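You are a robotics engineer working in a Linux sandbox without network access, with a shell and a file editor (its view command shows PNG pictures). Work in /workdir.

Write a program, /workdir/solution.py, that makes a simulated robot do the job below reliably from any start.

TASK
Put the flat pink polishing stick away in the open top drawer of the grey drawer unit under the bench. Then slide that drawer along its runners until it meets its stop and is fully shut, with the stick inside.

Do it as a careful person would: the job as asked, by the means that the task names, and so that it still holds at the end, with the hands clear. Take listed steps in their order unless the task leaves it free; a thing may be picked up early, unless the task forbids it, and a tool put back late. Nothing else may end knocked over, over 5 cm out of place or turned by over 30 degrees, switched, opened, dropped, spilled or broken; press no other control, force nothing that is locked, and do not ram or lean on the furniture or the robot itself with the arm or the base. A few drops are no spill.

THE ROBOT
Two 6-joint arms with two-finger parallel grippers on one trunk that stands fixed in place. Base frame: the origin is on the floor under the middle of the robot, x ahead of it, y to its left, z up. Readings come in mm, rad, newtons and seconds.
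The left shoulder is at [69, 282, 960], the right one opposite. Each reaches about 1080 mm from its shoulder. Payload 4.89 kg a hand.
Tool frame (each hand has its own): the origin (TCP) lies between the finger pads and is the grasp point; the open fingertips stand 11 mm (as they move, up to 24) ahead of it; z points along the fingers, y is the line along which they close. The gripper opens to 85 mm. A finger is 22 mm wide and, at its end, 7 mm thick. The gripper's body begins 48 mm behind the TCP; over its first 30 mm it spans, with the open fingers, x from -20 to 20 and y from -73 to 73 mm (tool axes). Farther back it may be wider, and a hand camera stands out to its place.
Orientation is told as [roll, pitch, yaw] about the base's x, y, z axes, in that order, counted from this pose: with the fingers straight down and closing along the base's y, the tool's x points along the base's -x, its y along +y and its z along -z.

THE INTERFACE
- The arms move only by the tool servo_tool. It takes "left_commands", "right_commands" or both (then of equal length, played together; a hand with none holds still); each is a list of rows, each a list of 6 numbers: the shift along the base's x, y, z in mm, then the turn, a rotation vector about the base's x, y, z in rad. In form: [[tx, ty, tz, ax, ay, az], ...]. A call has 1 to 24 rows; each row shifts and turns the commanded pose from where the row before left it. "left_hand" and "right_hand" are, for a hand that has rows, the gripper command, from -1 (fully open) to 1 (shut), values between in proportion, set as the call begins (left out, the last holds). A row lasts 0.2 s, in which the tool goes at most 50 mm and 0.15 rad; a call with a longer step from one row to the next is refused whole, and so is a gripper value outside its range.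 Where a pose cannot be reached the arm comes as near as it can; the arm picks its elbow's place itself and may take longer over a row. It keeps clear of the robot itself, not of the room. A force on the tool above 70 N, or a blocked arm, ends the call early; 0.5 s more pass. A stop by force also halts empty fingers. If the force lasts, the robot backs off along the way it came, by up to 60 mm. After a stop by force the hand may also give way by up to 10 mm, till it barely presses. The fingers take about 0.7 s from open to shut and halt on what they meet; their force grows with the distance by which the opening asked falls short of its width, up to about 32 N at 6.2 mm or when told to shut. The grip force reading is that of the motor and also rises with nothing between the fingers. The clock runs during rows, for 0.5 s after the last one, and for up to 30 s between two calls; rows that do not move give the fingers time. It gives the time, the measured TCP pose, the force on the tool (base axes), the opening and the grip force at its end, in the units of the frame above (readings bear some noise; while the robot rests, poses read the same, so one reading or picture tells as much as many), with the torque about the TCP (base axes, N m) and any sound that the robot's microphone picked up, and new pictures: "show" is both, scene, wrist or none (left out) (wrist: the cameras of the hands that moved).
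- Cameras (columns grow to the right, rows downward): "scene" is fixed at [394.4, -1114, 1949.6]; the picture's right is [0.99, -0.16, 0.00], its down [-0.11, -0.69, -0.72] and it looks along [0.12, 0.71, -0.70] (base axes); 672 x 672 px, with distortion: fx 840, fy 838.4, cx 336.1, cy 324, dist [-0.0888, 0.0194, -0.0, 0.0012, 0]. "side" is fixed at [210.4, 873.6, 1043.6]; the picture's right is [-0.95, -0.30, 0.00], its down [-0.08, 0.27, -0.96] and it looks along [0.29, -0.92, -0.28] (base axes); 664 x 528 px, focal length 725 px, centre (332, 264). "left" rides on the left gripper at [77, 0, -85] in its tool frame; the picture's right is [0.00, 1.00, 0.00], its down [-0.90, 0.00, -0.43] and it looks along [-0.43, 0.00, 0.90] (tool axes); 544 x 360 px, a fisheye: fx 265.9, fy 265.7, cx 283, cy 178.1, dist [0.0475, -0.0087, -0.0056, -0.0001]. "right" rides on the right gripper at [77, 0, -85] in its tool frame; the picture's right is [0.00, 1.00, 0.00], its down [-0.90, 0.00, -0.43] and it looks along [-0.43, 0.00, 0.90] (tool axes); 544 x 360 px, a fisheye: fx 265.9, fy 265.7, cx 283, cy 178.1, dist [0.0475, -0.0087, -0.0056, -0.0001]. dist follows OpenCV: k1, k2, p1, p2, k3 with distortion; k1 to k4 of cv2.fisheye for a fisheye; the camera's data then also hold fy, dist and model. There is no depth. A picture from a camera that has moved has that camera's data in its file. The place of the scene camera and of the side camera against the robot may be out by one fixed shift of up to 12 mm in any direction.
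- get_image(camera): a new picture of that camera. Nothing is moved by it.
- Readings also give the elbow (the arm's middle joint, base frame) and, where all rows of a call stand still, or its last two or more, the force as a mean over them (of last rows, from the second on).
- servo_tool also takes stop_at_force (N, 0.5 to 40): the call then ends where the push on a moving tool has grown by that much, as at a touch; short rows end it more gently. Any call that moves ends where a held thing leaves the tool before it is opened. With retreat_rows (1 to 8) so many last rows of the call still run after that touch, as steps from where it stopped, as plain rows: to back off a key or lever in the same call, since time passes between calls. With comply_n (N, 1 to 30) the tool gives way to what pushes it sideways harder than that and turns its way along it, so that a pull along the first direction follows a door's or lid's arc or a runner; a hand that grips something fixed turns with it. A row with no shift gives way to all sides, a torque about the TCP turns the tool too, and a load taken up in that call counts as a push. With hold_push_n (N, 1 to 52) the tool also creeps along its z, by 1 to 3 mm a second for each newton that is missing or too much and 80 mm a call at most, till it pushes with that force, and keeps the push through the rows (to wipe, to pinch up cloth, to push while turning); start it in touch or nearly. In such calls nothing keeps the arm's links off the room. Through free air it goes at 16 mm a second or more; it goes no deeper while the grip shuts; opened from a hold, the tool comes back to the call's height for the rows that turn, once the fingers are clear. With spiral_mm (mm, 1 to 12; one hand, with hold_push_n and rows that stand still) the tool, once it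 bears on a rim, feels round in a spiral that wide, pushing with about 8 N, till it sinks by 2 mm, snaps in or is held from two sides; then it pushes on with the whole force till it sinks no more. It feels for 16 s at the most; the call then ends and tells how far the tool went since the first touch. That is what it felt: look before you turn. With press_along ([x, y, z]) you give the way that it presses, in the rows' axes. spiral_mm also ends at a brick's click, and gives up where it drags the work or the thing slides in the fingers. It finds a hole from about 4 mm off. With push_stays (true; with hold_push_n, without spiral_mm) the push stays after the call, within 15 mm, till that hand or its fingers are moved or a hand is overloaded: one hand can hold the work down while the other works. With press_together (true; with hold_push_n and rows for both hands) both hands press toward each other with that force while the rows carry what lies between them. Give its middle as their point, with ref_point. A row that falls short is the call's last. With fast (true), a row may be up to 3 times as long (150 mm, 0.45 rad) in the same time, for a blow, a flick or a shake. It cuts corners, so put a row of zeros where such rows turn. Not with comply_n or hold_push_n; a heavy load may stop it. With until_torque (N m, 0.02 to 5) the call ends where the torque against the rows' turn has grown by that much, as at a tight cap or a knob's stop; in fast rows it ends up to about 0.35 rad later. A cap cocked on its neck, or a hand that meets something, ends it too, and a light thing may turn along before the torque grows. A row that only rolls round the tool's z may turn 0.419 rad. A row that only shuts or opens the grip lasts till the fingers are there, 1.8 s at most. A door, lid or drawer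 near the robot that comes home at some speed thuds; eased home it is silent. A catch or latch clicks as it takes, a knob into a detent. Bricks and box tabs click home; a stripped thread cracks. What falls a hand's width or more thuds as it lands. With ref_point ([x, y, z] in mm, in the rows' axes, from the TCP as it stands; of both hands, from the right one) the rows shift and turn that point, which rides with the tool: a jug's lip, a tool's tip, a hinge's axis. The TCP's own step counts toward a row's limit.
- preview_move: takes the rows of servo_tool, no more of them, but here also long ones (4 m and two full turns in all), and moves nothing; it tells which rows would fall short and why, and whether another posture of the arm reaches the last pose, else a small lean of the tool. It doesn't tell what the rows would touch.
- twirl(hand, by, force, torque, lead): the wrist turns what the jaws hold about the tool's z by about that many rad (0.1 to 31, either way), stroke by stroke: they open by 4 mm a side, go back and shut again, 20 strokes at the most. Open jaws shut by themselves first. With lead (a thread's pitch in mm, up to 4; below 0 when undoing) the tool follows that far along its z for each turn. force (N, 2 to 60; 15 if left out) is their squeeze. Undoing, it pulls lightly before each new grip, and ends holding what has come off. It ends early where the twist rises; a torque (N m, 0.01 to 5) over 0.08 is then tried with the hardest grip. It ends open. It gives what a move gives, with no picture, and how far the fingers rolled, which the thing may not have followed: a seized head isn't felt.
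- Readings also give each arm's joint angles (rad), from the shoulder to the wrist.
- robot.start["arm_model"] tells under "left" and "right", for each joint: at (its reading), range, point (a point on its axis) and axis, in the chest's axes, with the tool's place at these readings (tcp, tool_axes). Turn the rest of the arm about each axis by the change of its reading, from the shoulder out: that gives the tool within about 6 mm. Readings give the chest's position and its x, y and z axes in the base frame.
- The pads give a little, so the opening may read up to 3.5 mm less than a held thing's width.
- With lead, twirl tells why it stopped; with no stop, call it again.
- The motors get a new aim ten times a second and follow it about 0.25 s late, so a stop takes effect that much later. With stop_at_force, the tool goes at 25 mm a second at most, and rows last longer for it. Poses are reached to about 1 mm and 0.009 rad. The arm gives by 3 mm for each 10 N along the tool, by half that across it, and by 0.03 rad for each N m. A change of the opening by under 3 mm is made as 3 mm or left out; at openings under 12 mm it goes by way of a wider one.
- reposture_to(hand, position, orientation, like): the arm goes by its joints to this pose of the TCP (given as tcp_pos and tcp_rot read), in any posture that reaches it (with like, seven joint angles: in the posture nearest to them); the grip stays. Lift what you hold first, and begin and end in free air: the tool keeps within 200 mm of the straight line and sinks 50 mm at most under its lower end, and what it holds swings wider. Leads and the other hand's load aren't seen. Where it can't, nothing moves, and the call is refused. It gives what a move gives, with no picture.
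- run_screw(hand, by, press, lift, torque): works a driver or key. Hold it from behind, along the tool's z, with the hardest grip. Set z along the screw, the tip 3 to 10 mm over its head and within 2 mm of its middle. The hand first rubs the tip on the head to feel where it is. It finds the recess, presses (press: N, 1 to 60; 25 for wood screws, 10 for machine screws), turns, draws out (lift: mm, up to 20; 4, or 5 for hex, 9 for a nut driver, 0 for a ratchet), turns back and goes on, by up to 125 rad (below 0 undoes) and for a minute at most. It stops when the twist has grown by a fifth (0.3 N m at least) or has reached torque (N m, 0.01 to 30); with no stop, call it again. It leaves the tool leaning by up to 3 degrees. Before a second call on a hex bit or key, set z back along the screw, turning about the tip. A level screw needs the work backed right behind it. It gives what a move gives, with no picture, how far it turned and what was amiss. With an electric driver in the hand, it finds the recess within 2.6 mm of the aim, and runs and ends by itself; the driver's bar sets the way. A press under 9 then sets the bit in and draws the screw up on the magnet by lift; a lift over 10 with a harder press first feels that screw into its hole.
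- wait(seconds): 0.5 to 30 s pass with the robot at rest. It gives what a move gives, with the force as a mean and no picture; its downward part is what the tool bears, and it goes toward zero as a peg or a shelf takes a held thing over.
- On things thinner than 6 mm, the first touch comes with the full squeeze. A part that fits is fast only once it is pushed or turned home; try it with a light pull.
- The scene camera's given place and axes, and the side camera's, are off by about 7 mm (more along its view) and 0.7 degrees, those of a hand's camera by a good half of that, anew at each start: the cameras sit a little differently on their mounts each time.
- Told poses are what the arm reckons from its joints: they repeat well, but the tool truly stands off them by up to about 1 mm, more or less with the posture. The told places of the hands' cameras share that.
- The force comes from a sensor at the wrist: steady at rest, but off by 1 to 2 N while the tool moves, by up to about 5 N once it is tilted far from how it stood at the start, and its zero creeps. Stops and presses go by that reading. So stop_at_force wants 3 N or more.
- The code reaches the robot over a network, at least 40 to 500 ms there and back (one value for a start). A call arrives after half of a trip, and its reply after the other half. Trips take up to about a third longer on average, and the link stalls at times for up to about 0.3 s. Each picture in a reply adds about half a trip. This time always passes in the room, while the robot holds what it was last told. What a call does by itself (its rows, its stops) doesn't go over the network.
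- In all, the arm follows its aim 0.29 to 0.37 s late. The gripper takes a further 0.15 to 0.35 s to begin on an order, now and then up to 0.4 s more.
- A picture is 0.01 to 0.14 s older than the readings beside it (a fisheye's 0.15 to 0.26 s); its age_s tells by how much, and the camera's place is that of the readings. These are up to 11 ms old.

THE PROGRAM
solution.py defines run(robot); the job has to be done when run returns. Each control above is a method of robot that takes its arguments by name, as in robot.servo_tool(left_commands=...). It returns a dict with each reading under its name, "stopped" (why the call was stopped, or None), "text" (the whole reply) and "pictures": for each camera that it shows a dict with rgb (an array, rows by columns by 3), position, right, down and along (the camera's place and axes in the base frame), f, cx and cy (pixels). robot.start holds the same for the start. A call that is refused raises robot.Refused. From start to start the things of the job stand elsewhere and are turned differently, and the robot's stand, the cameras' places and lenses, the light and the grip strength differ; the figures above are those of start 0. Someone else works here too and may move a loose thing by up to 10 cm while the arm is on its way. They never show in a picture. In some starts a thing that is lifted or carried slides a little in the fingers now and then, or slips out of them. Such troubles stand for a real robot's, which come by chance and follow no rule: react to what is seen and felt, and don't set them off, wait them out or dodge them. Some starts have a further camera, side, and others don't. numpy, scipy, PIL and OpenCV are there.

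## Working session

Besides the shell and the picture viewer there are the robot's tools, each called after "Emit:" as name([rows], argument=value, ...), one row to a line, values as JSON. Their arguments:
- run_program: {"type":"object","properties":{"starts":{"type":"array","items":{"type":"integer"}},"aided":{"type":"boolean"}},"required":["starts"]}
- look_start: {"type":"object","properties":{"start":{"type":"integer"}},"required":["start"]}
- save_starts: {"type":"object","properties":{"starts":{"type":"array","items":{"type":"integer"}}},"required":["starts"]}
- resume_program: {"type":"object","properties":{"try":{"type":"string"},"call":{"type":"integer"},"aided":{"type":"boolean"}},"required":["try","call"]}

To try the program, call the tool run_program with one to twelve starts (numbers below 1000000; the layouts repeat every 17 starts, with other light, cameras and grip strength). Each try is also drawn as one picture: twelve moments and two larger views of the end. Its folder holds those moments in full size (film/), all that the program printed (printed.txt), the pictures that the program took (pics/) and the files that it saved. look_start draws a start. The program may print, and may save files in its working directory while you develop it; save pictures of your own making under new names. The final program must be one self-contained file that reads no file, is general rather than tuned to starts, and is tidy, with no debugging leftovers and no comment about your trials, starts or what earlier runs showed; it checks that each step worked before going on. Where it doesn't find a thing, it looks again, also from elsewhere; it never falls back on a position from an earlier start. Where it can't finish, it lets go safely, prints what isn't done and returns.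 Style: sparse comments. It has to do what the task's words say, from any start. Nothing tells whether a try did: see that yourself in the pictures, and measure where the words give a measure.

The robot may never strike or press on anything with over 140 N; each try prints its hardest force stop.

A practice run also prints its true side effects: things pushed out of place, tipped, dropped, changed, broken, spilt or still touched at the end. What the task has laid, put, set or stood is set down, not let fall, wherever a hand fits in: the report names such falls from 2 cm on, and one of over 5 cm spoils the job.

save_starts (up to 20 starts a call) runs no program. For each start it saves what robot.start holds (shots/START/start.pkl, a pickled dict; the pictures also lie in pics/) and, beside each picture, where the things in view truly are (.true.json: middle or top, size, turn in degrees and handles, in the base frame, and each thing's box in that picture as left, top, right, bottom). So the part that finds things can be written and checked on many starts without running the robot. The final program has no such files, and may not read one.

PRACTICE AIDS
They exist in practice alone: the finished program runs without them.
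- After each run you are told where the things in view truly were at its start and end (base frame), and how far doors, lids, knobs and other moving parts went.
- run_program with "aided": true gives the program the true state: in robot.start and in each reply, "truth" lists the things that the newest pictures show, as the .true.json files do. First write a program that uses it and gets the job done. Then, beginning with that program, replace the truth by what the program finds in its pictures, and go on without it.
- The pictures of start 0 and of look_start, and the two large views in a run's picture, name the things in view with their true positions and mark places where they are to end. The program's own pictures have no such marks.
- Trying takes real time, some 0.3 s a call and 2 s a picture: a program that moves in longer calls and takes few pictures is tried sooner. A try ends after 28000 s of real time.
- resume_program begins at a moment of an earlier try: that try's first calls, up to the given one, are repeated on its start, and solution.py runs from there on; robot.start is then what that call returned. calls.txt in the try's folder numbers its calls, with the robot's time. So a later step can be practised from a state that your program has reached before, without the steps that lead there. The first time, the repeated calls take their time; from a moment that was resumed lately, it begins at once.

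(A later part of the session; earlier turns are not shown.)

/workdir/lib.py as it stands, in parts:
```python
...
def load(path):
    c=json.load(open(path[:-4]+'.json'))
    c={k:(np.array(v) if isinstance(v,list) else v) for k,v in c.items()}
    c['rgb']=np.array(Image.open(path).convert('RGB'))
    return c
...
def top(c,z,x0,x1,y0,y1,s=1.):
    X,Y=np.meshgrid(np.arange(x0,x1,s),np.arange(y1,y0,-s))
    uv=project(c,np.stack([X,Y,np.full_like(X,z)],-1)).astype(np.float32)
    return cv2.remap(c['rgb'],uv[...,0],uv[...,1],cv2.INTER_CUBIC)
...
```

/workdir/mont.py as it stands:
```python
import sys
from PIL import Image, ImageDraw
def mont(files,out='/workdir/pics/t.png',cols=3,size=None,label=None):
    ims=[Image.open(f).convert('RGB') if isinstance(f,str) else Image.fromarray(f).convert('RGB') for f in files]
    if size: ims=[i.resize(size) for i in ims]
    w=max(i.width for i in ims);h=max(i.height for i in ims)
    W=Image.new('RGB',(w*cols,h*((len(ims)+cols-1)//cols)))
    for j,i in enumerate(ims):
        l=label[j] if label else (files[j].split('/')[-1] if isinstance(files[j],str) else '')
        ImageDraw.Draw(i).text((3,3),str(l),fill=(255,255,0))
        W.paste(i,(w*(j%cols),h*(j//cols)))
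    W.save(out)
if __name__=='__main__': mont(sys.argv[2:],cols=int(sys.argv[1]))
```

Emit:
run_program(starts=[9,10,11,12,13,14,15,16,22,23], aided=true)

```text
start 9: the program ran to its end; ended at 18 s after 12 calls; force stops 0; side effects: none; picture: runs/004_start9/film.png
truly, at the start (base frame, mm): polishing stick middle [895.0, 51.0, 756.0], turned 58.0 degrees; top drawer unit drawer inside top [713.0, 90.0, 490.0], turned -90.0 degrees; top drawer unit drawer middle [653.0, 90.0, 503.0], slid to 300.0 (shut 0.0, open 455.0); press ram middle [980.0, -200.0, 919.0], slid to -0.0 (shut 0.0, open 42.0); press lever middle [1043.0, -247.0, 987.0], turned to -0.0 degrees (shut 0.0, open 105.0); sample box middle [835.0, 270.0, 784.0], turned -90.0 degrees; leaf sprig middle [780.0, -537.0, 771.0], turned -100.0 degrees; creased face half middle [803.0, -541.0, 780.0], turned -100.0 degrees; creased face half middle [867.0, -501.0, 780.0], turned 110.0 degrees; unglued toy peach middle [803.0, -541.0, 763.0], turned -100.0 degrees; unglued toy peach middle [867.0, -501.0, 763.0], turned 110.0 degrees; leaf sprig middle [889.0, -493.0, 771.0], turned 110.0 degrees
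truly, at the end (base frame, mm): polishing stick middle [895.0, 51.0, 756.0], turned 58.0 degrees; top drawer unit drawer inside top [713.0, 90.0, 490.0], turned -90.0 degrees; top drawer unit drawer middle [653.0, 90.0, 503.0], slid to 300.0 (shut 0.0, open 455.0); ink pad middle [1014.0, 30.0, 757.0], turned -90.0 degrees; kitchen scale tare button middle [974.0, 205.0, 769.0], slid to -0.0 (shut 0.0, open 2.0); ink pad lid middle [1087.0, 30.0, 752.0], turned to 180.0 degrees (shut 0.0, open 180.0); sample box middle [835.0, 270.0, 784.0], turned -90.0 degrees; black marker middle [1132.0, 133.0, 757.0], turned -87.0 degrees; kitchen scale middle [1060.0, 260.0, 759.0], turned -90.0 degrees; rubber stamp middle [1200.0, 30.0, 789.0], turned -90.0 degrees; marker cap middle [1190.0, 133.0, 759.0], turned -87.0 degrees; press lever middle [1043.0, -247.0, 987.0], turned to -0.0 degrees (shut 0.0, open 105.0); leaf sprig middle [780.0, -537.0, 771.0], turned -100.0 degrees; creased face half middle [803.0, -541.0, 780.0], turned -100.0 degrees; unglued toy peach middle [803.0, -541.0, 763.0], turned -100.0 degrees; shallow steel tray middle [828.0, -562.0, 765.0], turned -95.0 degrees
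truly, parts that move: top drawer unit drawer slides from 0 (shut) to 455 (open) mm: 300 at the start, 300 to 300 on the way, 300 at the end; press ram slides from 0 (shut) to 42 (open) mm: -0 at the start, -0 to -0 on the way, -0 at the end; press lever turns from 0 (shut) to 105 (open) degrees: -0 at the start, -0 to -0 on the way, -0 at the end; kitchen scale tare button slides from 0 (shut) to 2 (open) mm: -0 at the start, -0 to -0 on the way, -0 at the end; ink pad lid turns from 0 (shut) to 180 (open) degrees: 180 at the start, 180 to 180 on the way, 180 at the end
left [412.  90. 516.] [(5, 'ok'), (10, 'ok'), (15, 'ok'), (20, 'ok'), (25, 'no')] [[895.0, 51.0, 756.0], [895.0, 51.0, 756.0]]

start 10: the program ran to its end; ended at 14 s after 12 calls; force stops 0; side effects: none; picture: runs/004_start10/film.png
truly, at the start (base frame, mm): polishing stick middle [866.0, -25.0, 756.0], turned -137.0 degrees; top drawer unit drawer inside top [763.0, 40.0, 490.0], turned -90.0 degrees; top drawer unit drawer middle [703.0, 40.0, 503.0], slid to 300.0 (shut 0.0, open 455.0); sample box middle [885.0, 220.0, 784.0], turned -90.0 degrees; press ram middle [1030.0, -250.0, 919.0], slid to -0.0 (shut 0.0, open 42.0); press lever middle [1093.0, -297.0, 987.0], turned to -0.0 degrees (shut 0.0, open 105.0); leaf sprig middle [830.0, -587.0, 771.0], turned -100.0 degrees; creased face half middle [917.0, -551.0, 780.0], turned 110.0 degrees; creased face half middle [853.0, -591.0, 780.0], turned -100.0 degrees; unglued toy peach middle [917.0, -551.0, 763.0], turned 110.0 degrees; leaf sprig middle [939.0, -543.0, 771.0], turned 110.0 degrees; unglued toy peach middle [853.0, -591.0, 763.0], turned -100.0 degrees; kitchen scale tare button middle [1024.0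, 155.0, 769.0], slid to -0.0 (shut 0.0, open 2.0)
truly, at the end (base frame, mm): polishing stick middle [866.0, -25.0, 756.0], turned -137.0 degrees; top drawer unit drawer inside top [763.0, 40.0, 490.0], turned -90.0 degrees; top drawer unit drawer middle [703.0, 40.0, 503.0], slid to 300.0 (shut 0.0, open 455.0); ink pad middle [1063.0, -20.0, 757.0], turned -90.0 degrees; sample box middle [885.0, 220.0, 784.0], turned -90.0 degrees; kitchen scale tare button middle [1024.0, 155.0, 769.0], slid to -0.0 (shut 0.0, open 2.0); press ram middle [1030.0, -250.0, 919.0], slid to -0.0 (shut 0.0, open 42.0); ink pad lid middle [1136.0, -20.0, 752.0], turned to 180.0 degrees (shut 0.0, open 180.0); black marker middle [1182.0, 83.0, 757.0], turned -87.0 degrees; kitchen scale middle [1110.0, 210.0, 759.0], turned -90.0 degrees; press lever middle [1093.0, -297.0, 987.0], turned to -0.0 degrees (shut 0.0, open 105.0); rubber stamp middle [1250.0, -20.0, 789.0], turned -90.0 degrees; marker cap middle [1240.0, 83.0, 759.0], turned -87.0 degrees
truly, parts that move: top drawer unit drawer slides from 0 (shut) to 455 (open) mm: 300 at the start, 300 to 300 on the way, 300 at the end; press ram slides from 0 (shut) to 42 (open) mm: -0 at the start, -0 to -0 on the way, -0 at the end; press lever turns from 0 (shut) to 105 (open) degrees: -0 at the start, -0 to -0 on the way, -0 at the end; kitchen scale tare button slides from 0 (shut) to 2 (open) mm: -0 at the start, -0 to -0 on the way, -0 at the end; ink pad lid turns from 0 (shut) to 180 (open) degrees: 180 at the start, 180 to 180 on the way, 180 at the end
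right [462.  40. 516.] [(5, 'ok'), (10, 'ok'), (15, 'ok'), (20, 'ok'), (25, 'ok')] [[866.0, -25.0, 756.0], [866.0, -25.0, 756.0]]

start 11: the program ran to its end; ended at 15 s after 12 calls; force stops 0; side effects: none; picture: runs/004_start11/film.png
truly, at the start (base frame, mm): polishing stick middle [865.0, -98.0, 756.0], turned -15.0 degrees; top drawer unit drawer inside top [713.0, 90.0, 490.0], turned -90.0 degrees; top drawer unit drawer middle [653.0, 90.0, 503.0], slid to 300.0 (shut 0.0, open 455.0); sample box middle [835.0, 270.0, 784.0], turned -90.0 degrees; kitchen scale tare button middle [974.0, 205.0, 769.0], slid to -0.0 (shut 0.0, open 2.0)
truly, at the end (base frame, mm): polishing stick middle [865.0, -98.0, 756.0], turned -15.0 degrees; top drawer unit drawer inside top [713.0, 90.0, 490.0], turned -90.0 degrees; top drawer unit drawer middle [653.0, 90.0, 503.0], slid to 300.0 (shut 0.0, open 455.0); press ram middle [980.0, -200.0, 919.0], slid to -0.0 (shut 0.0, open 42.0); ink pad middle [1014.0, 30.0, 757.0], turned -90.0 degrees; ink pad lid middle [1087.0, 30.0, 752.0], turned to 180.0 degrees (shut 0.0, open 180.0); press lever middle [1043.0, -247.0, 987.0], turned to -0.0 degrees (shut 0.0, open 105.0); kitchen scale tare button middle [974.0, 205.0, 769.0], slid to -0.0 (shut 0.0, open 2.0); sample box middle [835.0, 270.0, 784.0], turned -90.0 degrees; black marker middle [1132.0, 133.0, 757.0], turned -87.0 degrees; rubber stamp middle [1200.0, 30.0, 789.0], turned -90.0 degrees; leaf sprig middle [889.0, -493.0, 771.0], turned 110.0 degrees; creased face half middle [867.0, -501.0, 780.0], turned 110.0 degrees; unglued toy peach middle [867.0, -501.0, 763.0], turned 110.0 degrees; kitchen scale middle [1060.0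, 260.0, 759.0], turned -90.0 degrees; marker cap middle [1190.0, 133.0, 759.0], turned -87.0 degrees
truly, parts that move: top drawer unit drawer slides from 0 (shut) to 455 (open) mm: 300 at the start, 300 to 300 on the way, 300 at the end; kitchen scale tare button slides from 0 (shut) to 2 (open) mm: -0 at the start, -0 to -0 on the way, -0 at the end; press ram slides from 0 (shut) to 42 (open) mm: -0 at the start, -0 to -0 on the way, -0 at the end; press lever turns from 0 (shut) to 105 (open) degrees: -0 at the start, -0 to -0 on the way, -0 at the end; ink pad lid turns from 0 (shut) to 180 (open) degrees: 180 at the start, 180 to 180 on the way, 180 at the end
right [412.  90. 516.] [(5, 'ok'), (10, 'ok'), (15, 'ok'), (20, 'ok'), (25, 'ok')] [[865.0, -98.0, 756.0], [865.0, -98.0, 756.0]]

start 12: the program ran to its end; ended at 17 s after 12 calls; force stops 0; side effects: none; picture: runs/004_start12/film.png
truly, at the start (base frame, mm): polishing stick middle [785.0, -41.0, 756.0], turned 172.0 degrees; top drawer unit drawer inside top [663.0, 140.0, 490.0], turned -90.0 degrees; top drawer unit drawer middle [603.0, 140.0, 503.0], slid to 300.0 (shut 0.0, open 455.0); sample box middle [785.0, 320.0, 784.0], turned -90.0 degrees; press ram middle [930.0, -150.0, 919.0], slid to -0.0 (shut 0.0, open 42.0); leaf sprig middle [730.0, -487.0, 771.0], turned -100.0 degrees; press lever middle [993.0, -197.0, 987.0], turned to -0.0 degrees (shut 0.0, open 105.0); creased face half middle [753.0, -491.0, 780.0], turned -100.0 degrees; creased face half middle [817.0, -451.0, 780.0], turned 110.0 degrees; unglued toy peach middle [753.0, -491.0, 763.0], turned -100.0 degrees; unglued toy peach middle [817.0, -451.0, 763.0], turned 110.0 degrees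; leaf sprig middle [839.0, -443.0, 771.0], turned 110.0 degrees; shallow steel tray middle [778.0, -512.0, 765.0], turned -95.0 degrees; cardboard liner middle [778.0, -512.0, 753.0], turned -95.0 degrees
truly, at the end (base frame, mm): polishing stick middle [785.0, -41.0, 756.0], turned 172.0 degrees; top drawer unit drawer inside top [663.0, 140.0, 490.0], turned -90.0 degrees; top drawer unit drawer middle [603.0, 140.0, 503.0], slid to 300.0 (shut 0.0, open 455.0); press ram middle [930.0, -150.0, 919.0], slid to -0.0 (shut 0.0, open 42.0); ink pad middle [964.0, 80.0, 757.0], turned -90.0 degrees; ink pad lid middle [1037.0, 80.0, 752.0], turned to 180.0 degrees (shut 0.0, open 180.0); press lever middle [993.0, -197.0, 987.0], turned to -0.0 degrees (shut 0.0, open 105.0); kitchen scale tare button middle [924.0, 255.0, 769.0], slid to -0.0 (shut 0.0, open 2.0); sample box middle [785.0, 320.0, 784.0], turned -90.0 degrees; black marker middle [1082.0, 183.0, 757.0], turned -87.0 degrees; rubber stamp middle [1150.0, 80.0, 789.0], turned -90.0 degrees; leaf sprig middle [839.0, -443.0, 771.0], turned 110.0 degrees; creased face half middle [817.0, -451.0, 780.0], turned 110.0 degrees; unglued toy peach middle [817.0, -451.0, 763.0], turned 110.0 degrees; kitchen scale middle [1010.0, 310.0, 759.0], turned -90.0 degrees; marker cap middle [1140.0, 183.0, 759.0], turned -87.0 degrees
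truly, parts that move: top drawer unit drawer slides from 0 (shut) to 455 (open) mm: 300 at the start, 300 to 300 on the way, 300 at the end; press ram slides from 0 (shut) to 42 (open) mm: -0 at the start, -0 to -0 on the way, -0 at the end; press lever turns from 0 (shut) to 105 (open) degrees: -0 at the start, -0 to -0 on the way, -0 at the end; kitchen scale tare button slides from 0 (shut) to 2 (open) mm: -0 at the start, -0 to -0 on the way, -0 at the end; ink pad lid turns from 0 (shut) to 180 (open) degrees: 180 at the start, 180 to 180 on the way, 180 at the end
right [362. 140. 516.] [(5, 'ok'), (10, 'ok'), (15, 'ok'), (20, 'no'), (25, 'no')] [[785.0, -41.0, 756.0], [785.0, -41.0, 756.0]]

start 13: the program ran to its end; ended at 22 s after 12 calls; force stops 0; side effects: none; picture: runs/004_start13/film.png
truly, at the start (base frame, mm): polishing stick middle [852.0, 61.0, 756.0], turned 105.0 degrees; top drawer unit drawer inside top [763.0, 140.0, 490.0], turned -90.0 degrees; top drawer unit drawer middle [703.0, 140.0, 503.0], slid to 300.0 (shut 0.0, open 455.0); sample box middle [885.0, 320.0, 784.0], turned -90.0 degrees; press ram middle [1030.0, -150.0, 919.0], slid to -0.0 (shut 0.0, open 42.0); press lever middle [1093.0, -197.0, 987.0], turned to -0.0 degrees (shut 0.0, open 105.0)
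truly, at the end (base frame, mm): polishing stick middle [852.0, 61.0, 756.0], turned 105.0 degrees; top drawer unit drawer inside top [763.0, 140.0, 490.0], turned -90.0 degrees; top drawer unit drawer middle [703.0, 140.0, 503.0], slid to 300.0 (shut 0.0, open 455.0); ink pad middle [1064.0, 80.0, 757.0], turned -90.0 degrees; sample box middle [885.0, 320.0, 784.0], turned -90.0 degrees; kitchen scale tare button middle [1024.0, 255.0, 769.0], slid to -0.0 (shut 0.0, open 2.0); press ram middle [1030.0, -150.0, 919.0], slid to -0.0 (shut 0.0, open 42.0); ink pad lid middle [1137.0, 80.0, 752.0], turned to 180.0 degrees (shut 0.0, open 180.0); black marker middle [1182.0, 183.0, 757.0], turned -87.0 degrees; kitchen scale middle [1110.0, 310.0, 759.0], turned -90.0 degrees; leaf sprig middle [830.0, -487.0, 771.0], turned -100.0 degrees; toy peach middle [819.0, -556.0, 771.0], turned -110.0 degrees; creased face half middle [853.0, -491.0, 780.0], turned -100.0 degrees; rubber stamp middle [1250.0, 80.0, 789.0], turned -90.0 degrees; marker cap middle [1240.0, 183.0, 759.0], turned -87.0 degrees; shallow steel tray middle [878.0, -512.0, 765.0], turned -95.0 degrees
truly, parts that move: top drawer unit drawer slides from 0 (shut) to 455 (open) mm: 300 at the start, 300 to 300 on the way, 300 at the end; press ram slides from 0 (shut) to 42 (open) mm: -0 at the start, -0 to -0 on the way, -0 at the end; press lever turns from 0 (shut) to 105 (open) degrees: -0 at the start, -0 to -0 on the way, -0 at the end; kitchen scale tare button slides from 0 (shut) to 2 (open) mm: -0 at the start, -0 to -0 on the way, -0 at the end; ink pad lid turns from 0 (shut) to 180 (open) degrees: 180 at the start, 180 to 180 on the way, 180 at the end
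left [462. 140. 516.] [(5, 'ok'), (10, 'ok'), (15, 'ok'), (20, 'ok'), (25, 'ok')] [[852.0, 61.0, 756.0], [852.0, 61.0, 756.0]]

start 14: the program ran to its end; ended at 17 s after 12 calls; force stops 0; side effects: none; picture: runs/004_start14/film.png
truly, at the start (base frame, mm): polishing stick middle [808.0, -213.0, 756.0], turned 20.0 degrees; top drawer unit drawer inside top [713.0, 90.0, 490.0], turned -90.0 degrees; top drawer unit drawer middle [653.0, 90.0, 503.0], slid to 300.0 (shut 0.0, open 455.0); sample box middle [835.0, 270.0, 784.0], turned -90.0 degrees; press ram middle [980.0, -200.0, 919.0], slid to -0.0 (shut 0.0, open 42.0); leaf sprig middle [780.0, -537.0, 771.0], turned -100.0 degrees; creased face half middle [803.0, -541.0, 780.0], turned -100.0 degrees; creased face half middle [867.0, -501.0, 780.0], turned 110.0 degrees; unglued toy peach middle [803.0, -541.0, 763.0], turned -100.0 degrees; unglued toy peach middle [867.0, -501.0, 763.0], turned 110.0 degrees; leaf sprig middle [889.0, -493.0, 771.0], turned 110.0 degrees; press lever middle [1043.0, -247.0, 987.0], turned to -0.0 degrees (shut 0.0, open 105.0); shallow steel tray middle [828.0, -562.0, 765.0], turned -95.0 degrees; cardboard liner middle [828.0, -562.0, 753.0], turned -95.0 degrees; toy peach middle [769.0, -606.0, 771.0], turned -110.0 degrees; creased face half middle [829.0, -613.0, 780.0], turned -30.0 degrees
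truly, at the end (base frame, mm): polishing stick middle [808.0, -213.0, 756.0], turned 20.0 degrees; top drawer unit drawer inside top [713.0, 90.0, 490.0], turned -90.0 degrees; top drawer unit drawer middle [653.0, 90.0, 503.0], slid to 300.0 (shut 0.0, open 455.0); press ram middle [980.0, -200.0, 919.0], slid to -0.0 (shut 0.0, open 42.0); press lever middle [1043.0, -247.0, 987.0], turned to -0.0 degrees (shut 0.0, open 105.0); creased face half middle [867.0, -501.0, 780.0], turned 110.0 degrees; leaf sprig middle [889.0, -493.0, 771.0], turned 110.0 degrees; unglued toy peach middle [867.0, -501.0, 763.0], turned 110.0 degrees; leaf sprig middle [780.0, -537.0, 771.0], turned -100.0 degrees; creased face half middle [803.0, -541.0, 780.0], turned -100.0 degrees; unglued toy peach middle [803.0, -541.0, 763.0], turned -100.0 degrees; ink pad middle [1014.0, 30.0, 757.0], turned -90.0 degrees; shallow steel tray middle [828.0, -562.0, 765.0], turned -95.0 degrees; cardboard liner middle [828.0, -562.0, 753.0], turned -95.0 degrees; white-marked toy peach middle [873.0, -597.0, 771.0], turned 118.0 degrees; toy peach middle [769.0, -606.0, 771.0], turned -110.0 degrees
truly, parts that move: top drawer unit drawer slides from 0 (shut) to 455 (open) mm: 300 at the start, 300 to 300 on the way, 300 at the end; press ram slides from 0 (shut) to 42 (open) mm: -0 at the start, -0 to -0 on the way, -0 at the end; press lever turns from 0 (shut) to 105 (open) degrees: -0 at the start, -0 to -0 on the way, -0 at the end; kitchen scale tare button slides from 0 (shut) to 2 (open) mm: -0 at the start, -0 to -0 on the way, -0 at the end; ink pad lid turns from 0 (shut) to 180 (open) degrees: 180 at the start, 180 to 180 on the way, 180 at the end
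right [412.  90. 516.] [(5, 'ok'), (10, 'ok'), (15, 'ok'), (20, 'ok'), (25, 'ok')] [[808.0, -213.0, 756.0], [808.0, -213.0, 756.0]]

start 15: the program ran to its end; ended at 16 s after 12 calls; force stops 0; side effects: none; picture: runs/004_start15/film.png
truly, at the start (base frame, mm): polishing stick middle [836.0, -32.0, 756.0], turned 81.0 degrees; top drawer unit drawer inside top [763.0, 90.0, 490.0], turned -90.0 degrees; top drawer unit drawer middle [703.0, 90.0, 503.0], slid to 300.0 (shut 0.0, open 455.0); sample box middle [885.0, 270.0, 784.0], turned -90.0 degrees; kitchen scale tare button middle [1024.0, 205.0, 769.0], slid to -0.0 (shut 0.0, open 2.0)
truly, at the end (base frame, mm): polishing stick middle [836.0, -32.0, 756.0], turned 81.0 degrees; top drawer unit drawer inside top [763.0, 90.0, 490.0], turned -90.0 degrees; top drawer unit drawer middle [703.0, 90.0, 503.0], slid to 300.0 (shut 0.0, open 455.0); press ram middle [1030.0, -200.0, 919.0], slid to -0.0 (shut 0.0, open 42.0); ink pad middle [1064.0, 30.0, 757.0], turned -90.0 degrees; ink pad lid middle [1137.0, 30.0, 752.0], turned to 180.0 degrees (shut 0.0, open 180.0); kitchen scale tare button middle [1024.0, 205.0, 769.0], slid to -0.0 (shut 0.0, open 2.0); sample box middle [885.0, 270.0, 784.0], turned -90.0 degrees; press lever middle [1093.0, -247.0, 987.0], turned to -0.0 degrees (shut 0.0, open 105.0); black marker middle [1182.0, 133.0, 757.0], turned -87.0 degrees; kitchen scale middle [1110.0, 260.0, 759.0], turned -90.0 degrees; rubber stamp middle [1250.0, 30.0, 789.0], turned -90.0 degrees
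truly, parts that move: top drawer unit drawer slides from 0 (shut) to 455 (open) mm: 300 at the start, 300 to 300 on the way, 300 at the end; kitchen scale tare button slides from 0 (shut) to 2 (open) mm: -0 at the start, -0 to -0 on the way, -0 at the end; press ram slides from 0 (shut) to 42 (open) mm: -0 at the start, -0 to -0 on the way, -0 at the end; press lever turns from 0 (shut) to 105 (open) degrees: -0 at the start, -0 to -0 on the way, -0 at the end; ink pad lid turns from 0 (shut) to 180 (open) degrees: 180 at the start, 180 to 180 on the way, 180 at the end
right [462.  90. 516.] [(5, 'ok'), (10, 'ok'), (15, 'ok'), (20, 'ok'), (25, 'ok')] [[836.0, -32.0, 756.0], [836.0, -32.0, 756.0]]

start 16: the program ran to its end; ended at 19 s after 12 calls; force stops 0; side effects: none; picture: runs/004_start16/film.png
truly, at the start (base frame, mm): polishing stick middle [891.0, -168.0, 756.0], turned -85.0 degrees; top drawer unit drawer inside top [763.0, 90.0, 490.0], turned -90.0 degrees; top drawer unit drawer middle [703.0, 90.0, 503.0], slid to 300.0 (shut 0.0, open 455.0); sample box middle [885.0, 270.0, 784.0], turned -90.0 degrees; press ram middle [1030.0, -200.0, 919.0], slid to -0.0 (shut 0.0, open 42.0); leaf sprig middle [830.0, -537.0, 771.0], turned -100.0 degrees; creased face half middle [853.0, -541.0, 780.0], turned -100.0 degrees; creased face half middle [917.0, -501.0, 780.0], turned 110.0 degrees; unglued toy peach middle [853.0, -541.0, 763.0], turned -100.0 degrees; unglued toy peach middle [917.0, -501.0, 763.0], turned 110.0 degrees; leaf sprig middle [939.0, -493.0, 771.0], turned 110.0 degrees; press lever middle [1093.0, -247.0, 987.0], turned to -0.0 degrees (shut 0.0, open 105.0); shallow steel tray middle [878.0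, -562.0, 765.0], turned -95.0 degrees; cardboard liner middle [878.0, -562.0, 753.0], turned -95.0 degrees; toy peach middle [819.0, -606.0, 771.0], turned -110.0 degrees; kitchen scale tare button middle [1024.0, 205.0, 769.0], slid to -0.0 (shut 0.0, open 2.0)
truly, at the end (base frame, mm): polishing stick middle [891.0, -168.0, 756.0], turned -85.0 degrees; top drawer unit drawer inside top [763.0, 90.0, 490.0], turned -90.0 degrees; top drawer unit drawer middle [703.0, 90.0, 503.0], slid to 300.0 (shut 0.0, open 455.0); press ram middle [1030.0, -200.0, 919.0], slid to -0.0 (shut 0.0, open 42.0); ink pad middle [1064.0, 30.0, 757.0], turned -90.0 degrees; press lever middle [1093.0, -247.0, 987.0], turned to -0.0 degrees (shut 0.0, open 105.0); ink pad lid middle [1137.0, 30.0, 752.0], turned to 180.0 degrees (shut 0.0, open 180.0); leaf sprig middle [939.0, -493.0, 771.0], turned 110.0 degrees; creased face half middle [917.0, -501.0, 780.0], turned 110.0 degrees; unglued toy peach middle [917.0, -501.0, 763.0], turned 110.0 degrees; kitchen scale tare button middle [1024.0, 205.0, 769.0], slid to -0.0 (shut 0.0, open 2.0); creased face half middle [853.0, -541.0, 780.0], turned -100.0 degrees; leaf sprig middle [830.0, -537.0, 771.0], turned -100.0 degrees; unglued toy peach middle [853.0, -541.0, 763.0], turned -100.0 degrees; rubber stamp middle [1250.0, 30.0, 789.0], turned -90.0 degrees; black marker middle [1182.0, 133.0, 757.0], turned -87.0 degrees
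truly, parts that move: top drawer unit drawer slides from 0 (shut) to 455 (open) mm: 300 at the start, 300 to 300 on the way, 300 at the end; press ram slides from 0 (shut) to 42 (open) mm: -0 at the start, -0 to -0 on the way, -0 at the end; press lever turns from 0 (shut) to 105 (open) degrees: -0 at the start, -0 to -0 on the way, -0 at the end; kitchen scale tare button slides from 0 (shut) to 2 (open) mm: -0 at the start, -0 to -0 on the way, -0 at the end; ink pad lid turns from 0 (shut) to 180 (open) degrees: 180 at the start, 180 to 180 on the way, 180 at the end
right [462.  90. 516.] [(5, 'ok'), (10, 'ok'), (15, 'ok'), (20, 'ok'), (25, 'ok')] [[891.0, -168.0, 756.0], [891.0, -168.0, 756.0]]

start 22: the program ran to its end; ended at 19 s after 12 calls; force stops 0; side effects: none; picture: runs/004_start22/film.png
truly, at the start (base frame, mm): polishing stick middle [788.0, 275.0, 756.0], turned 72.0 degrees; top drawer unit drawer inside top [763.0, 140.0, 490.0], turned -90.0 degrees; top drawer unit drawer middle [703.0, 140.0, 503.0], slid to 300.0 (shut 0.0, open 455.0); sample box middle [885.0, 320.0, 784.0], turned -90.0 degrees; press ram middle [1030.0, -150.0, 919.0], slid to -0.0 (shut 0.0, open 42.0)
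truly, at the end (base frame, mm): polishing stick middle [788.0, 275.0, 756.0], turned 72.0 degrees; top drawer unit drawer inside top [763.0, 140.0, 490.0], turned -90.0 degrees; top drawer unit drawer middle [703.0, 140.0, 503.0], slid to 300.0 (shut 0.0, open 455.0); sample box middle [885.0, 320.0, 784.0], turned -90.0 degrees; kitchen scale tare button middle [1024.0, 255.0, 769.0], slid to -0.0 (shut 0.0, open 2.0); kitchen scale middle [1110.0, 310.0, 759.0], turned -90.0 degrees; ink pad middle [1064.0, 80.0, 757.0], turned -90.0 degrees; leaf sprig middle [830.0, -487.0, 771.0], turned -100.0 degrees; toy peach middle [819.0, -556.0, 771.0], turned -110.0 degrees; creased face half middle [853.0, -491.0, 780.0], turned -100.0 degrees; ink pad lid middle [1137.0, 80.0, 752.0], turned to 180.0 degrees (shut 0.0, open 180.0); black marker middle [1182.0, 183.0, 757.0], turned -87.0 degrees; shallow steel tray middle [878.0, -512.0, 765.0], turned -95.0 degrees; toy peach middle [838.0, -620.0, 771.0], turned 40.0 degrees; creased face half middle [879.0, -563.0, 780.0], turned -30.0 degrees; cardboard liner middle [878.0, -512.0, 753.0], turned -95.0 degrees
truly, parts that move: top drawer unit drawer slides from 0 (shut) to 455 (open) mm: 300 at the start, 300 to 300 on the way, 300 at the end; press ram slides from 0 (shut) to 42 (open) mm: -0 at the start, -0 to -0 on the way, -0 at the end; kitchen scale tare button slides from 0 (shut) to 2 (open) mm: -0 at the start, -0 to -0 on the way, -0 at the end; press lever turns from 0 (shut) to 105 (open) degrees: -0 at the start, -0 to -0 on the way, -0 at the end; ink pad lid turns from 0 (shut) to 180 (open) degrees: 180 at the start, 180 to 180 on the way, 180 at the end
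left [462. 140. 516.] [(5, 'ok'), (10, 'ok'), (15, 'ok'), (20, 'ok'), (25, 'ok')] [[788.0, 275.0, 756.0], [788.0, 275.0, 756.0]]

start 23: the program ran to its end; ended at 22 s after 12 calls; force stops 0; side effects: none; picture: runs/004_start23/film.png
truly, at the start (base frame, mm): polishing stick middle [687.0, 157.0, 756.0], turned 112.0 degrees; top drawer unit drawer inside top [663.0, 90.0, 490.0], turned -90.0 degrees; top drawer unit drawer middle [603.0, 90.0, 503.0], slid to 300.0 (shut 0.0, open 455.0); sample box middle [785.0, 270.0, 784.0], turned -90.0 degrees; press ram middle [930.0, -200.0, 919.0], slid to -0.0 (shut 0.0, open 42.0); kitchen scale tare button middle [924.0, 205.0, 769.0], slid to -0.0 (shut 0.0, open 2.0)
truly, at the end (base frame, mm): polishing stick middle [687.0, 157.0, 756.0], turned 112.0 degrees; top drawer unit drawer inside top [663.0, 90.0, 490.0], turned -90.0 degrees; top drawer unit drawer middle [603.0, 90.0, 503.0], slid to 300.0 (shut 0.0, open 455.0); sample box middle [785.0, 270.0, 784.0], turned -90.0 degrees; kitchen scale tare button middle [924.0, 205.0, 769.0], slid to -0.0 (shut 0.0, open 2.0); leaf sprig middle [730.0, -537.0, 771.0], turned -100.0 degrees; ink pad middle [964.0, 30.0, 757.0], turned -90.0 degrees; creased face half middle [753.0, -541.0, 780.0], turned -100.0 degrees; unglued toy peach middle [753.0, -541.0, 763.0], turned -100.0 degrees; kitchen scale middle [1010.0, 260.0, 759.0], turned -90.0 degrees; toy peach middle [719.0, -606.0, 771.0], turned -110.0 degrees; shallow steel tray middle [778.0, -562.0, 765.0], turned -95.0 degrees; creased face half middle [817.0, -501.0, 780.0], turned 110.0 degrees; cardboard liner middle [778.0, -562.0, 753.0], turned -95.0 degrees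; creased face half middle [779.0, -613.0, 780.0], turned -30.0 degrees; unglued toy peach middle [817.0, -501.0, 763.0], turned 110.0 degrees
truly, parts that move: top drawer unit drawer slides from 0 (shut) to 455 (open) mm: 300 at the start, 300 to 300 on the way, 300 at the end; press ram slides from 0 (shut) to 42 (open) mm: -0 at the start, -0 to -0 on the way, -0 at the end; kitchen scale tare button slides from 0 (shut) to 2 (open) mm: -0 at the start, -0 to -0 on the way, -0 at the end; press lever turns from 0 (shut) to 105 (open) degrees: -0 at the start, -0 to -0 on the way, -0 at the end; ink pad lid turns from 0 (shut) to 180 (open) degrees: 180 at the start, 180 to 180 on the way, 180 at the end
left [362.  90. 516.] [(5, 'ok'), (10, 'no'), (15, 'no'), (20, 'no'), (25, 'no')] [[687.0, 157.0, 756.0], [687.0, 157.0, 756.0]]
```

```bash
cd /workdir; cp solution.py explore2.py
cat > data.py <<'E'
import glob,json
from lib import *
def sets():
    out=[]
    for d in sorted(glob.glob('/workdir/runs/00[34]_start*'),key=lambda s:int(s.split('start')[1])):
        l=json.load(open(d+'/log.json')); l['dir']=d; l['n']=int(d.split('start')[1]); l['st']=l['stick'][-1]
        out.append(l)
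    return out
def pic(l,k,h): return load(f"{l['dir']}/pics/{k:03d}_{h}.png")
E
ls runs/003_start5/pics | tr '\n' ' '; python3 -c "
from data import *; from mont import mont
ims=[]
for l in sets():
    c=l['st']['centre']; p=pic(l,3,l['hand'])
    ims.append(top(p,762,c[0]-110,c[0]+110,c[1]-110,c[1]+110,.8))
mont(ims,cols=7,label=[l['n'] for l in sets()])
"
```

```text
000_left.json 000_left.png 000_right.json 000_right.png 000_scene.json 000_scene.png 000_side.json 000_side.png 001_left.json 001_left.png 001_right.json 001_right.png 002_left.json 002_left.png 002_right.json 002_right.png 003_left.json 003_left.png 003_right.json 003_right.png 005_left.json 005_left.png 005_right.json 005_right.png 008_left.json 008_left.png 009_left.json 009_left.png Traceback (most recent call last):
  File "<string>", line 5, in <module>
    c=l['st']['centre']; p=pic(l,3,l['hand'])
                           ~~~^^^^^^^^^^^^^^^
  File "/workdir/data.py", line 9, in pic
    def pic(l,k,h): return load(f"{l['dir']}/pics/{k:03d}_{h}.png")
                           ~~~~^^^^^^^^^^^^^^^^^^^^^^^^^^^^^^^^^^^^
  File "/workdir/lib.py", line 4, in load
    c=json.load(open(path[:-4]+'.json'))
                ~~~~^^^^^^^^^^^^^^^^^^^
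FileNotFoundError: [Errno 2] No such file or directory: '/workdir/runs/003_start4/pics/003_right.json'
```

View /workdir/pics/t.png

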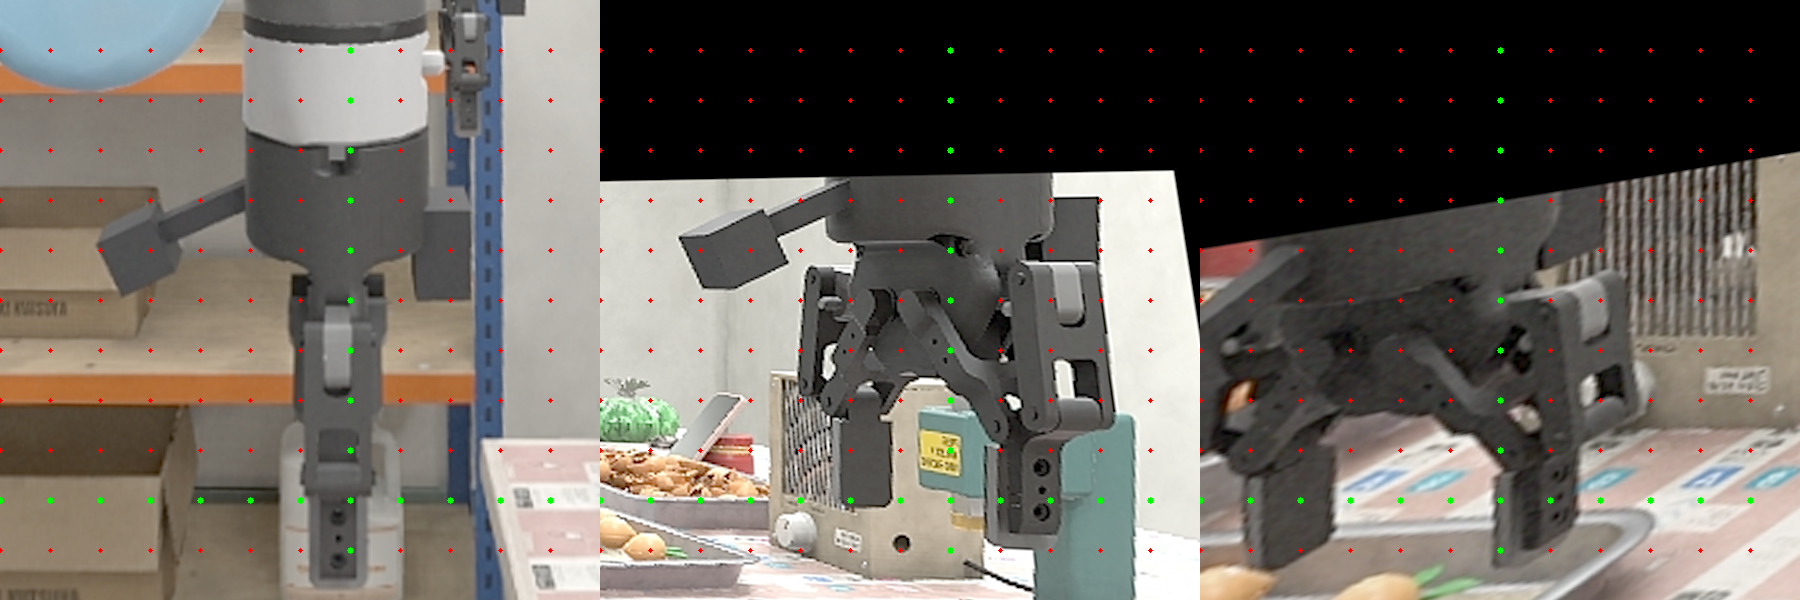

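```bash
cd /workdir; sed -i '$d' data.py; cat >> data.py <<'E'
def pic(l,k,h):
    "k: 0 start, 1 drawer view, 2-4 bench views, 5-6 hover"
    return load(sorted(glob.glob(f"{l['dir']}/pics/*_{h}.png"))[k])
E
python3 -c "
from data import *; from mont import mont
ims=[]
for l in sets():
    c=l['st']['centre']; p=pic(l,3,l['hand'])
    ims.append(top(p,762,c[0]-110,c[0]+110,c[1]-110,c[1]+110,.8))
mont(ims,cols=7,label=[l['n'] for l in sets()])
"
```

```text
(no output)
```

View /workdir/pics/t.png

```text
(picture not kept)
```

```bash
cd /workdir; cat > vis.py <<'E'
import cv2
import numpy as np
from scipy.optimize import minimize
from scipy.spatial.transform import Rotation

UP = np.array([0.0, 0.0, 1.0])
STICK_LENGTH, STICK_WIDTH, STICK_HEIGHT, TIP_LENGTH = 126.0, 26.0, 12.0, 18.0
FRONT_WIDTH, FRONT_THICKNESS, TRAY_WIDTH = 420.0, 18.0, 356.0
FRONT_TOP, TRAY_RIM, TRAY_FLOOR = -173.0, -202.0, -260.0


class Frame:
    """A place and a heading on a level plane."""

    def __init__(self, origin, yaw=0.0):
        self.origin = np.array(origin, float)
        self.yaw = float(yaw)
        self.axes = Rotation.from_euler("z", self.yaw).as_matrix()

    def at(self, x, y=0.0, z=0.0):
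        return self.origin + np.stack(np.broadcast_arrays(x, y, z), -1) @ self.axes.T

    def local(self, points):
        return (np.asarray(points) - self.origin) @ self.axes

    def grid(self, xs, ys, z=0.0):
        return self.at(xs[None, :], ys[:, None], z)


class View:
    """A hand camera's picture, in log intensities, that can be read at points in space."""

    def __init__(self, picture, opening):
        self.camera = picture
        self.opening = opening
        self.position = np.array(picture["position"], float)
        self.axes = np.array([picture["right"], picture["down"], picture["along"]], float)
        rgb = cv2.GaussianBlur(picture["rgb"].astype(np.float32), (0, 0), 0.7)
        self.image = np.log(rgb + 12.0)

    def read(self, points):
        """Colours at a grid of points, and which of them the camera sees past its fingers."""
        camera, k = self.camera, self.camera["dist"]
        x, y, z = np.moveaxis((points - self.position) @ self.axes.T, -1, 0).astype(np.float32)
        radius = np.hypot(x, y) + 1e-6
        angle = np.arctan2(radius, z)
        scale = angle * np.polyval([k[3], k[2], k[1], k[0], 1.0], angle ** 2) / radius
        u = (camera["cx"] + camera["f"] * x * scale).astype(np.float32)
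        v = (camera["cy"] + camera["fy"] * y * scale).astype(np.float32)
        rows, columns = self.image.shape[:2]
        inside = (u > 1) & (u < columns - 2) & (v > 1) & (v < rows - 2) & (angle < 1.02)
        across, ahead = 0.90 * y + 0.43 * z, 0.90 * z - 0.43 * y
        reach = 77.0 / np.maximum(across, 1e-3)
        fingers = (ahead * reach < 132.0 - 0.16 * self.opening) & (np.abs(x) * reach > 0.44 * self.opening - 7.0)
        colours = cv2.remap(self.image, u, v, cv2.INTER_LINEAR, borderMode=cv2.BORDER_REPLICATE)
        return colours, inside & ~fingers


def ramp(value, low, high):
    return np.clip((value - low) / (high - low), 0.0, 1.0)


def box_mean(image, step, x0, x1, y0, y1):
    """For each cell, the mean over the rectangle with these offsets (mm) from it."""
    left, right, top, bottom = (int(round(v / step)) for v in (x0, x1, y0, y1))
    mean = cv2.blur(image, (right - left + 1, bottom - top + 1), anchor=(0, 0), borderType=cv2.BORDER_CONSTANT)
    shift = np.float32([[1, 0, -left], [0, 1, -top]])
    return cv2.warpAffine(mean, shift, image.shape[1::-1], flags=cv2.INTER_NEAREST)


def slope(image, axis):
    return np.gradient(image, axis=axis).astype(np.float32)


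def stick_scores(colours, seen, white, step):
    """How well a stick that points its black tip along the rows fits at each cell."""
    level, cast = white
    light = colours.mean(-1) - level
    dark = (ramp(-light, 0.65, 1.05) * seen).astype(np.float32)
    pink = (ramp(colours[..., 0] - colours[..., 1] - cast, 0.06, 0.17) * (1 - dark) * seen).astype(np.float32)
    across = np.linalg.norm(cv2.blur(slope(colours, 0), (int(12 / step) | 1, 1)), axis=-1) / step
    edge = cv2.dilate((ramp(across, 0.008, 0.04) * seen).astype(np.float32), np.ones((3, 1)))
    rough = ramp(np.linalg.norm(slope(colours, 1), axis=-1) / step, 0.015, 0.05).astype(np.float32)
    end, side = STICK_LENGTH / 2, STICK_WIDTH / 2
    neck = end - TIP_LENGTH

    def mean(image, *offsets):
        return box_mean(image, step, *offsets)

    tip = mean(dark, neck + 4, end - 4, -5, 5)
    flanks = mean(dark, neck + 4, end, 14, 18) + mean(dark, neck + 4, end, -18, -14) + mean(dark, end + 6, end + 10, -8, 8)
    body = mean(pink, 4 - end, neck - 5, -8, 8) * (1 - mean(rough, 6 - end, neck - 8, -6, 6))
    sides = np.sqrt(np.maximum(mean(edge, 4 - end, neck - 4, side - 1, side + 1) * mean(edge, 4 - end, neck - 4, -side - 1, 1 - side), 0))
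    return tip * (1 - flanks / 3) * body ** 2 * sides


def find_stick(view, centre, radius, step=2.0):
    """The best fit of the stick on the level plane through centre: its frame and a score up to 1."""
    span = np.arange(-radius - 80, radius + 81, step)
    middle = len(span) // 2
    colours, seen = view.read(Frame(centre).grid(span, span, STICK_HEIGHT))
    if seen.sum() < 500:
        return None, 0.0
    light = colours[seen].mean(-1)
    level = np.percentile(light, 80)
    cast = np.percentile((colours[..., 0] - colours[..., 1])[seen][light > level - 0.3], 15)
    near = np.hypot(span[None, :], span[:, None]) <= radius
    best, best_score = None, 0.0
    for degrees in range(0, 360, 4):
        turn = cv2.getRotationMatrix2D((middle, middle), degrees, 1.0)
        turned = [cv2.warpAffine(image, turn, seen.shape) for image in (colours, seen.astype(np.float32))]
        scores = stick_scores(*turned, (level, cast), step) * near
        row, column = np.unravel_index(np.argmax(scores), scores.shape)
        if scores[row, column] > best_score:
            yaw = np.radians(degrees)
            best, best_score = Frame(Frame(centre, yaw).at(span[column], span[row]), yaw), float(scores[row, column])
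    return best, best_score
E
cat > ev_stick.py <<'E'
import sys,time
from data import *; from vis import *
import vis
def one(l):
    st=l['st']; c=np.array(st['centre']); hd=l['handle']; out=[]
    for k in (2,3,4,5,6):
      for h in ('left','right'):
        if k>4 and h!=l['hand']: continue
        v=View(pic(l,k,h),85 if k<5 else 43)
        cen=[hd[0]+288+120,v.position[1],750] if k<5 else [c[0],c[1],750]
        rad=230 if k<5 else 110
        f,s=find_stick(v,cen,rad)
        ok=f is not None and np.linalg.norm(f.origin[:2]-c[:2])<15 and abs((np.degrees(f.yaw)-st['yaw']+180)%360-180)<8
        inr=np.hypot(*(c[:2]-cen[:2]))<rad
        out.append(f"{k}{h[0]}:{'+' if ok else ('X' if inr else '-')}{s:.2f}")
    return f"{l['n']:2d} "+' '.join(out)
if __name__=='__main__':
    from multiprocessing import Pool
    cv2.setNumThreads(1); t=time.time()
    for r in Pool(2).map(one,sets()): print(r)
    print(time.time()-t)
E
OMP_NUM_THREADS=1 python3 ev_stick.py
```

```text
 0 2l:X0.19 2r:+0.63 3l:-0.21 3r:+0.81 4l:-0.07 4r:+0.75 5r:+0.94 6r:+0.87
 1 2l:X0.19 2r:+0.24 3l:-0.25 3r:+0.83 4l:-0.12 4r:+0.58 5r:+0.84 6r:+0.80
 2 2l:-0.28 2r:+0.29 3l:-0.25 3r:X0.36 4l:-0.14 4r:+0.19 5r:+0.32 6r:+0.34
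 3 2l:X0.19 2r:+0.35 3l:X0.21 3r:+0.74 4l:-0.13 4r:+0.80 5r:+0.92 6r:+0.90
 4 2l:X0.31 2r:X0.23 3l:+0.50 3r:+0.82 4l:-0.12 4r:+0.52 5r:+0.91 6r:+0.88
 5 2l:+0.26 2r:-0.14 3l:+0.45 3r:-0.27 4l:+0.50 4r:-0.09 5l:+0.64 6l:+0.57
 6 2l:+0.60 2r:-0.20 3l:+0.90 3r:-0.29 4l:+0.82 4r:+0.69 5l:+0.93 6l:+0.87
 7 2l:-0.21 2r:+0.29 3l:-0.25 3r:+0.43 4l:-0.12 4r:X0.16 5r:+0.47 6r:+0.67
 8 2l:X0.23 2r:+0.33 3l:+0.26 3r:+0.69 4l:-0.16 4r:+0.28 5r:+0.90 6r:+0.93
 9 2l:+0.26 2r:X0.18 3l:+0.44 3r:+0.44 4l:X0.04 4r:X0.13 5l:+0.43 6l:+0.43
10 2l:+0.31 2r:+0.41 3l:+0.40 3r:+0.76 4l:+0.17 4r:X0.09 5r:+0.91 6r:+0.84
11 2l:X0.26 2r:+0.44 3l:-0.19 3r:+0.56 4l:-0.12 4r:+0.40 5r:+0.89 6r:+0.83
12 2l:+0.29 2r:X0.11 3l:-0.25 3r:+0.27 4l:-0.11 4r:X0.11 5r:+0.30 6r:+0.87
13 2l:X0.16 2r:+0.58 3l:+0.77 3r:+0.73 4l:+0.11 4r:+0.65 5l:+0.96 6l:+0.94
14 2l:-0.17 2r:X0.31 3l:-0.21 3r:+0.49 4l:-0.09 4r:X0.27 5r:+0.38 6r:X0.35
15 2l:X0.27 2r:X0.09 3l:+0.80 3r:+0.87 4l:-0.12 4r:X0.05 5r:+0.78 6r:+0.33
16 2l:-0.04 2r:+0.09 3l:-0.25 3r:+0.72 4l:-0.00 4r:X0.12 5r:+0.91 6r:+0.87
22 2l:X0.11 2r:-0.32 3l:+0.50 3r:-0.26 4l:+0.39 4r:-0.17 5l:+0.62 6l:+0.64
23 2l:+0.43 2r:-0.13 3l:+0.62 3r:-0.26 4l:+0.57 4r:+0.54 5l:+0.94 6l:+0.92
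48.076794147491455
```

```bash
cd /workdir; python3 -c "
from data import *; from vis import *; from mont import mont
S={l['n']:l for l in sets()}
ims=[];lab=[]
for n,k,h in [(2,5,'right'),(9,5,'left'),(9,4,'right'),(12,5,'right'),(14,6,'right'),(15,6,'right'),(15,2,'right'),(16,2,'right'),(7,4,'right'),(12,4,'right')]:
    l=S[n];c=np.array(l['st']['centre']); v=View(pic(l,k,h),85 if k<5 else 43)
    cen=[l['handle'][0]+288+120,v.position[1],750] if k<5 else [c[0],c[1],750]
    rad=230 if k<5 else 110
    span=np.arange(-rad-80,rad+81,2.)
    col,seen=v.read(Frame(cen).grid(span,span,12))
    light=col[seen].mean(-1);level=np.percentile(light,80);cast=np.percentile((col[...,0]-col[...,1])[seen][light>level-.3],15)
    sp=np.arange(-95,95,1.)
    col,seen=v.read(Frame([c[0],c[1],750]).grid(sp,sp,12))
    rgb=np.clip(np.exp(col)-12,0,255)*(0.4+.6*seen[...,None])
    a=np.clip((col[...,0]-col[...,1]-cast)*500+40,0,255)
    b=np.clip((col.mean(-1)-level)*150+230,0,255)
    ims.append(np.vstack([rgb,np.dstack([a]*3),np.dstack([b]*3)]).astype(np.uint8));lab.append(f'{n} {k} {cast:.2f}')
mont(ims,cols=10,label=lab)
"
```

```text
(no output)
```

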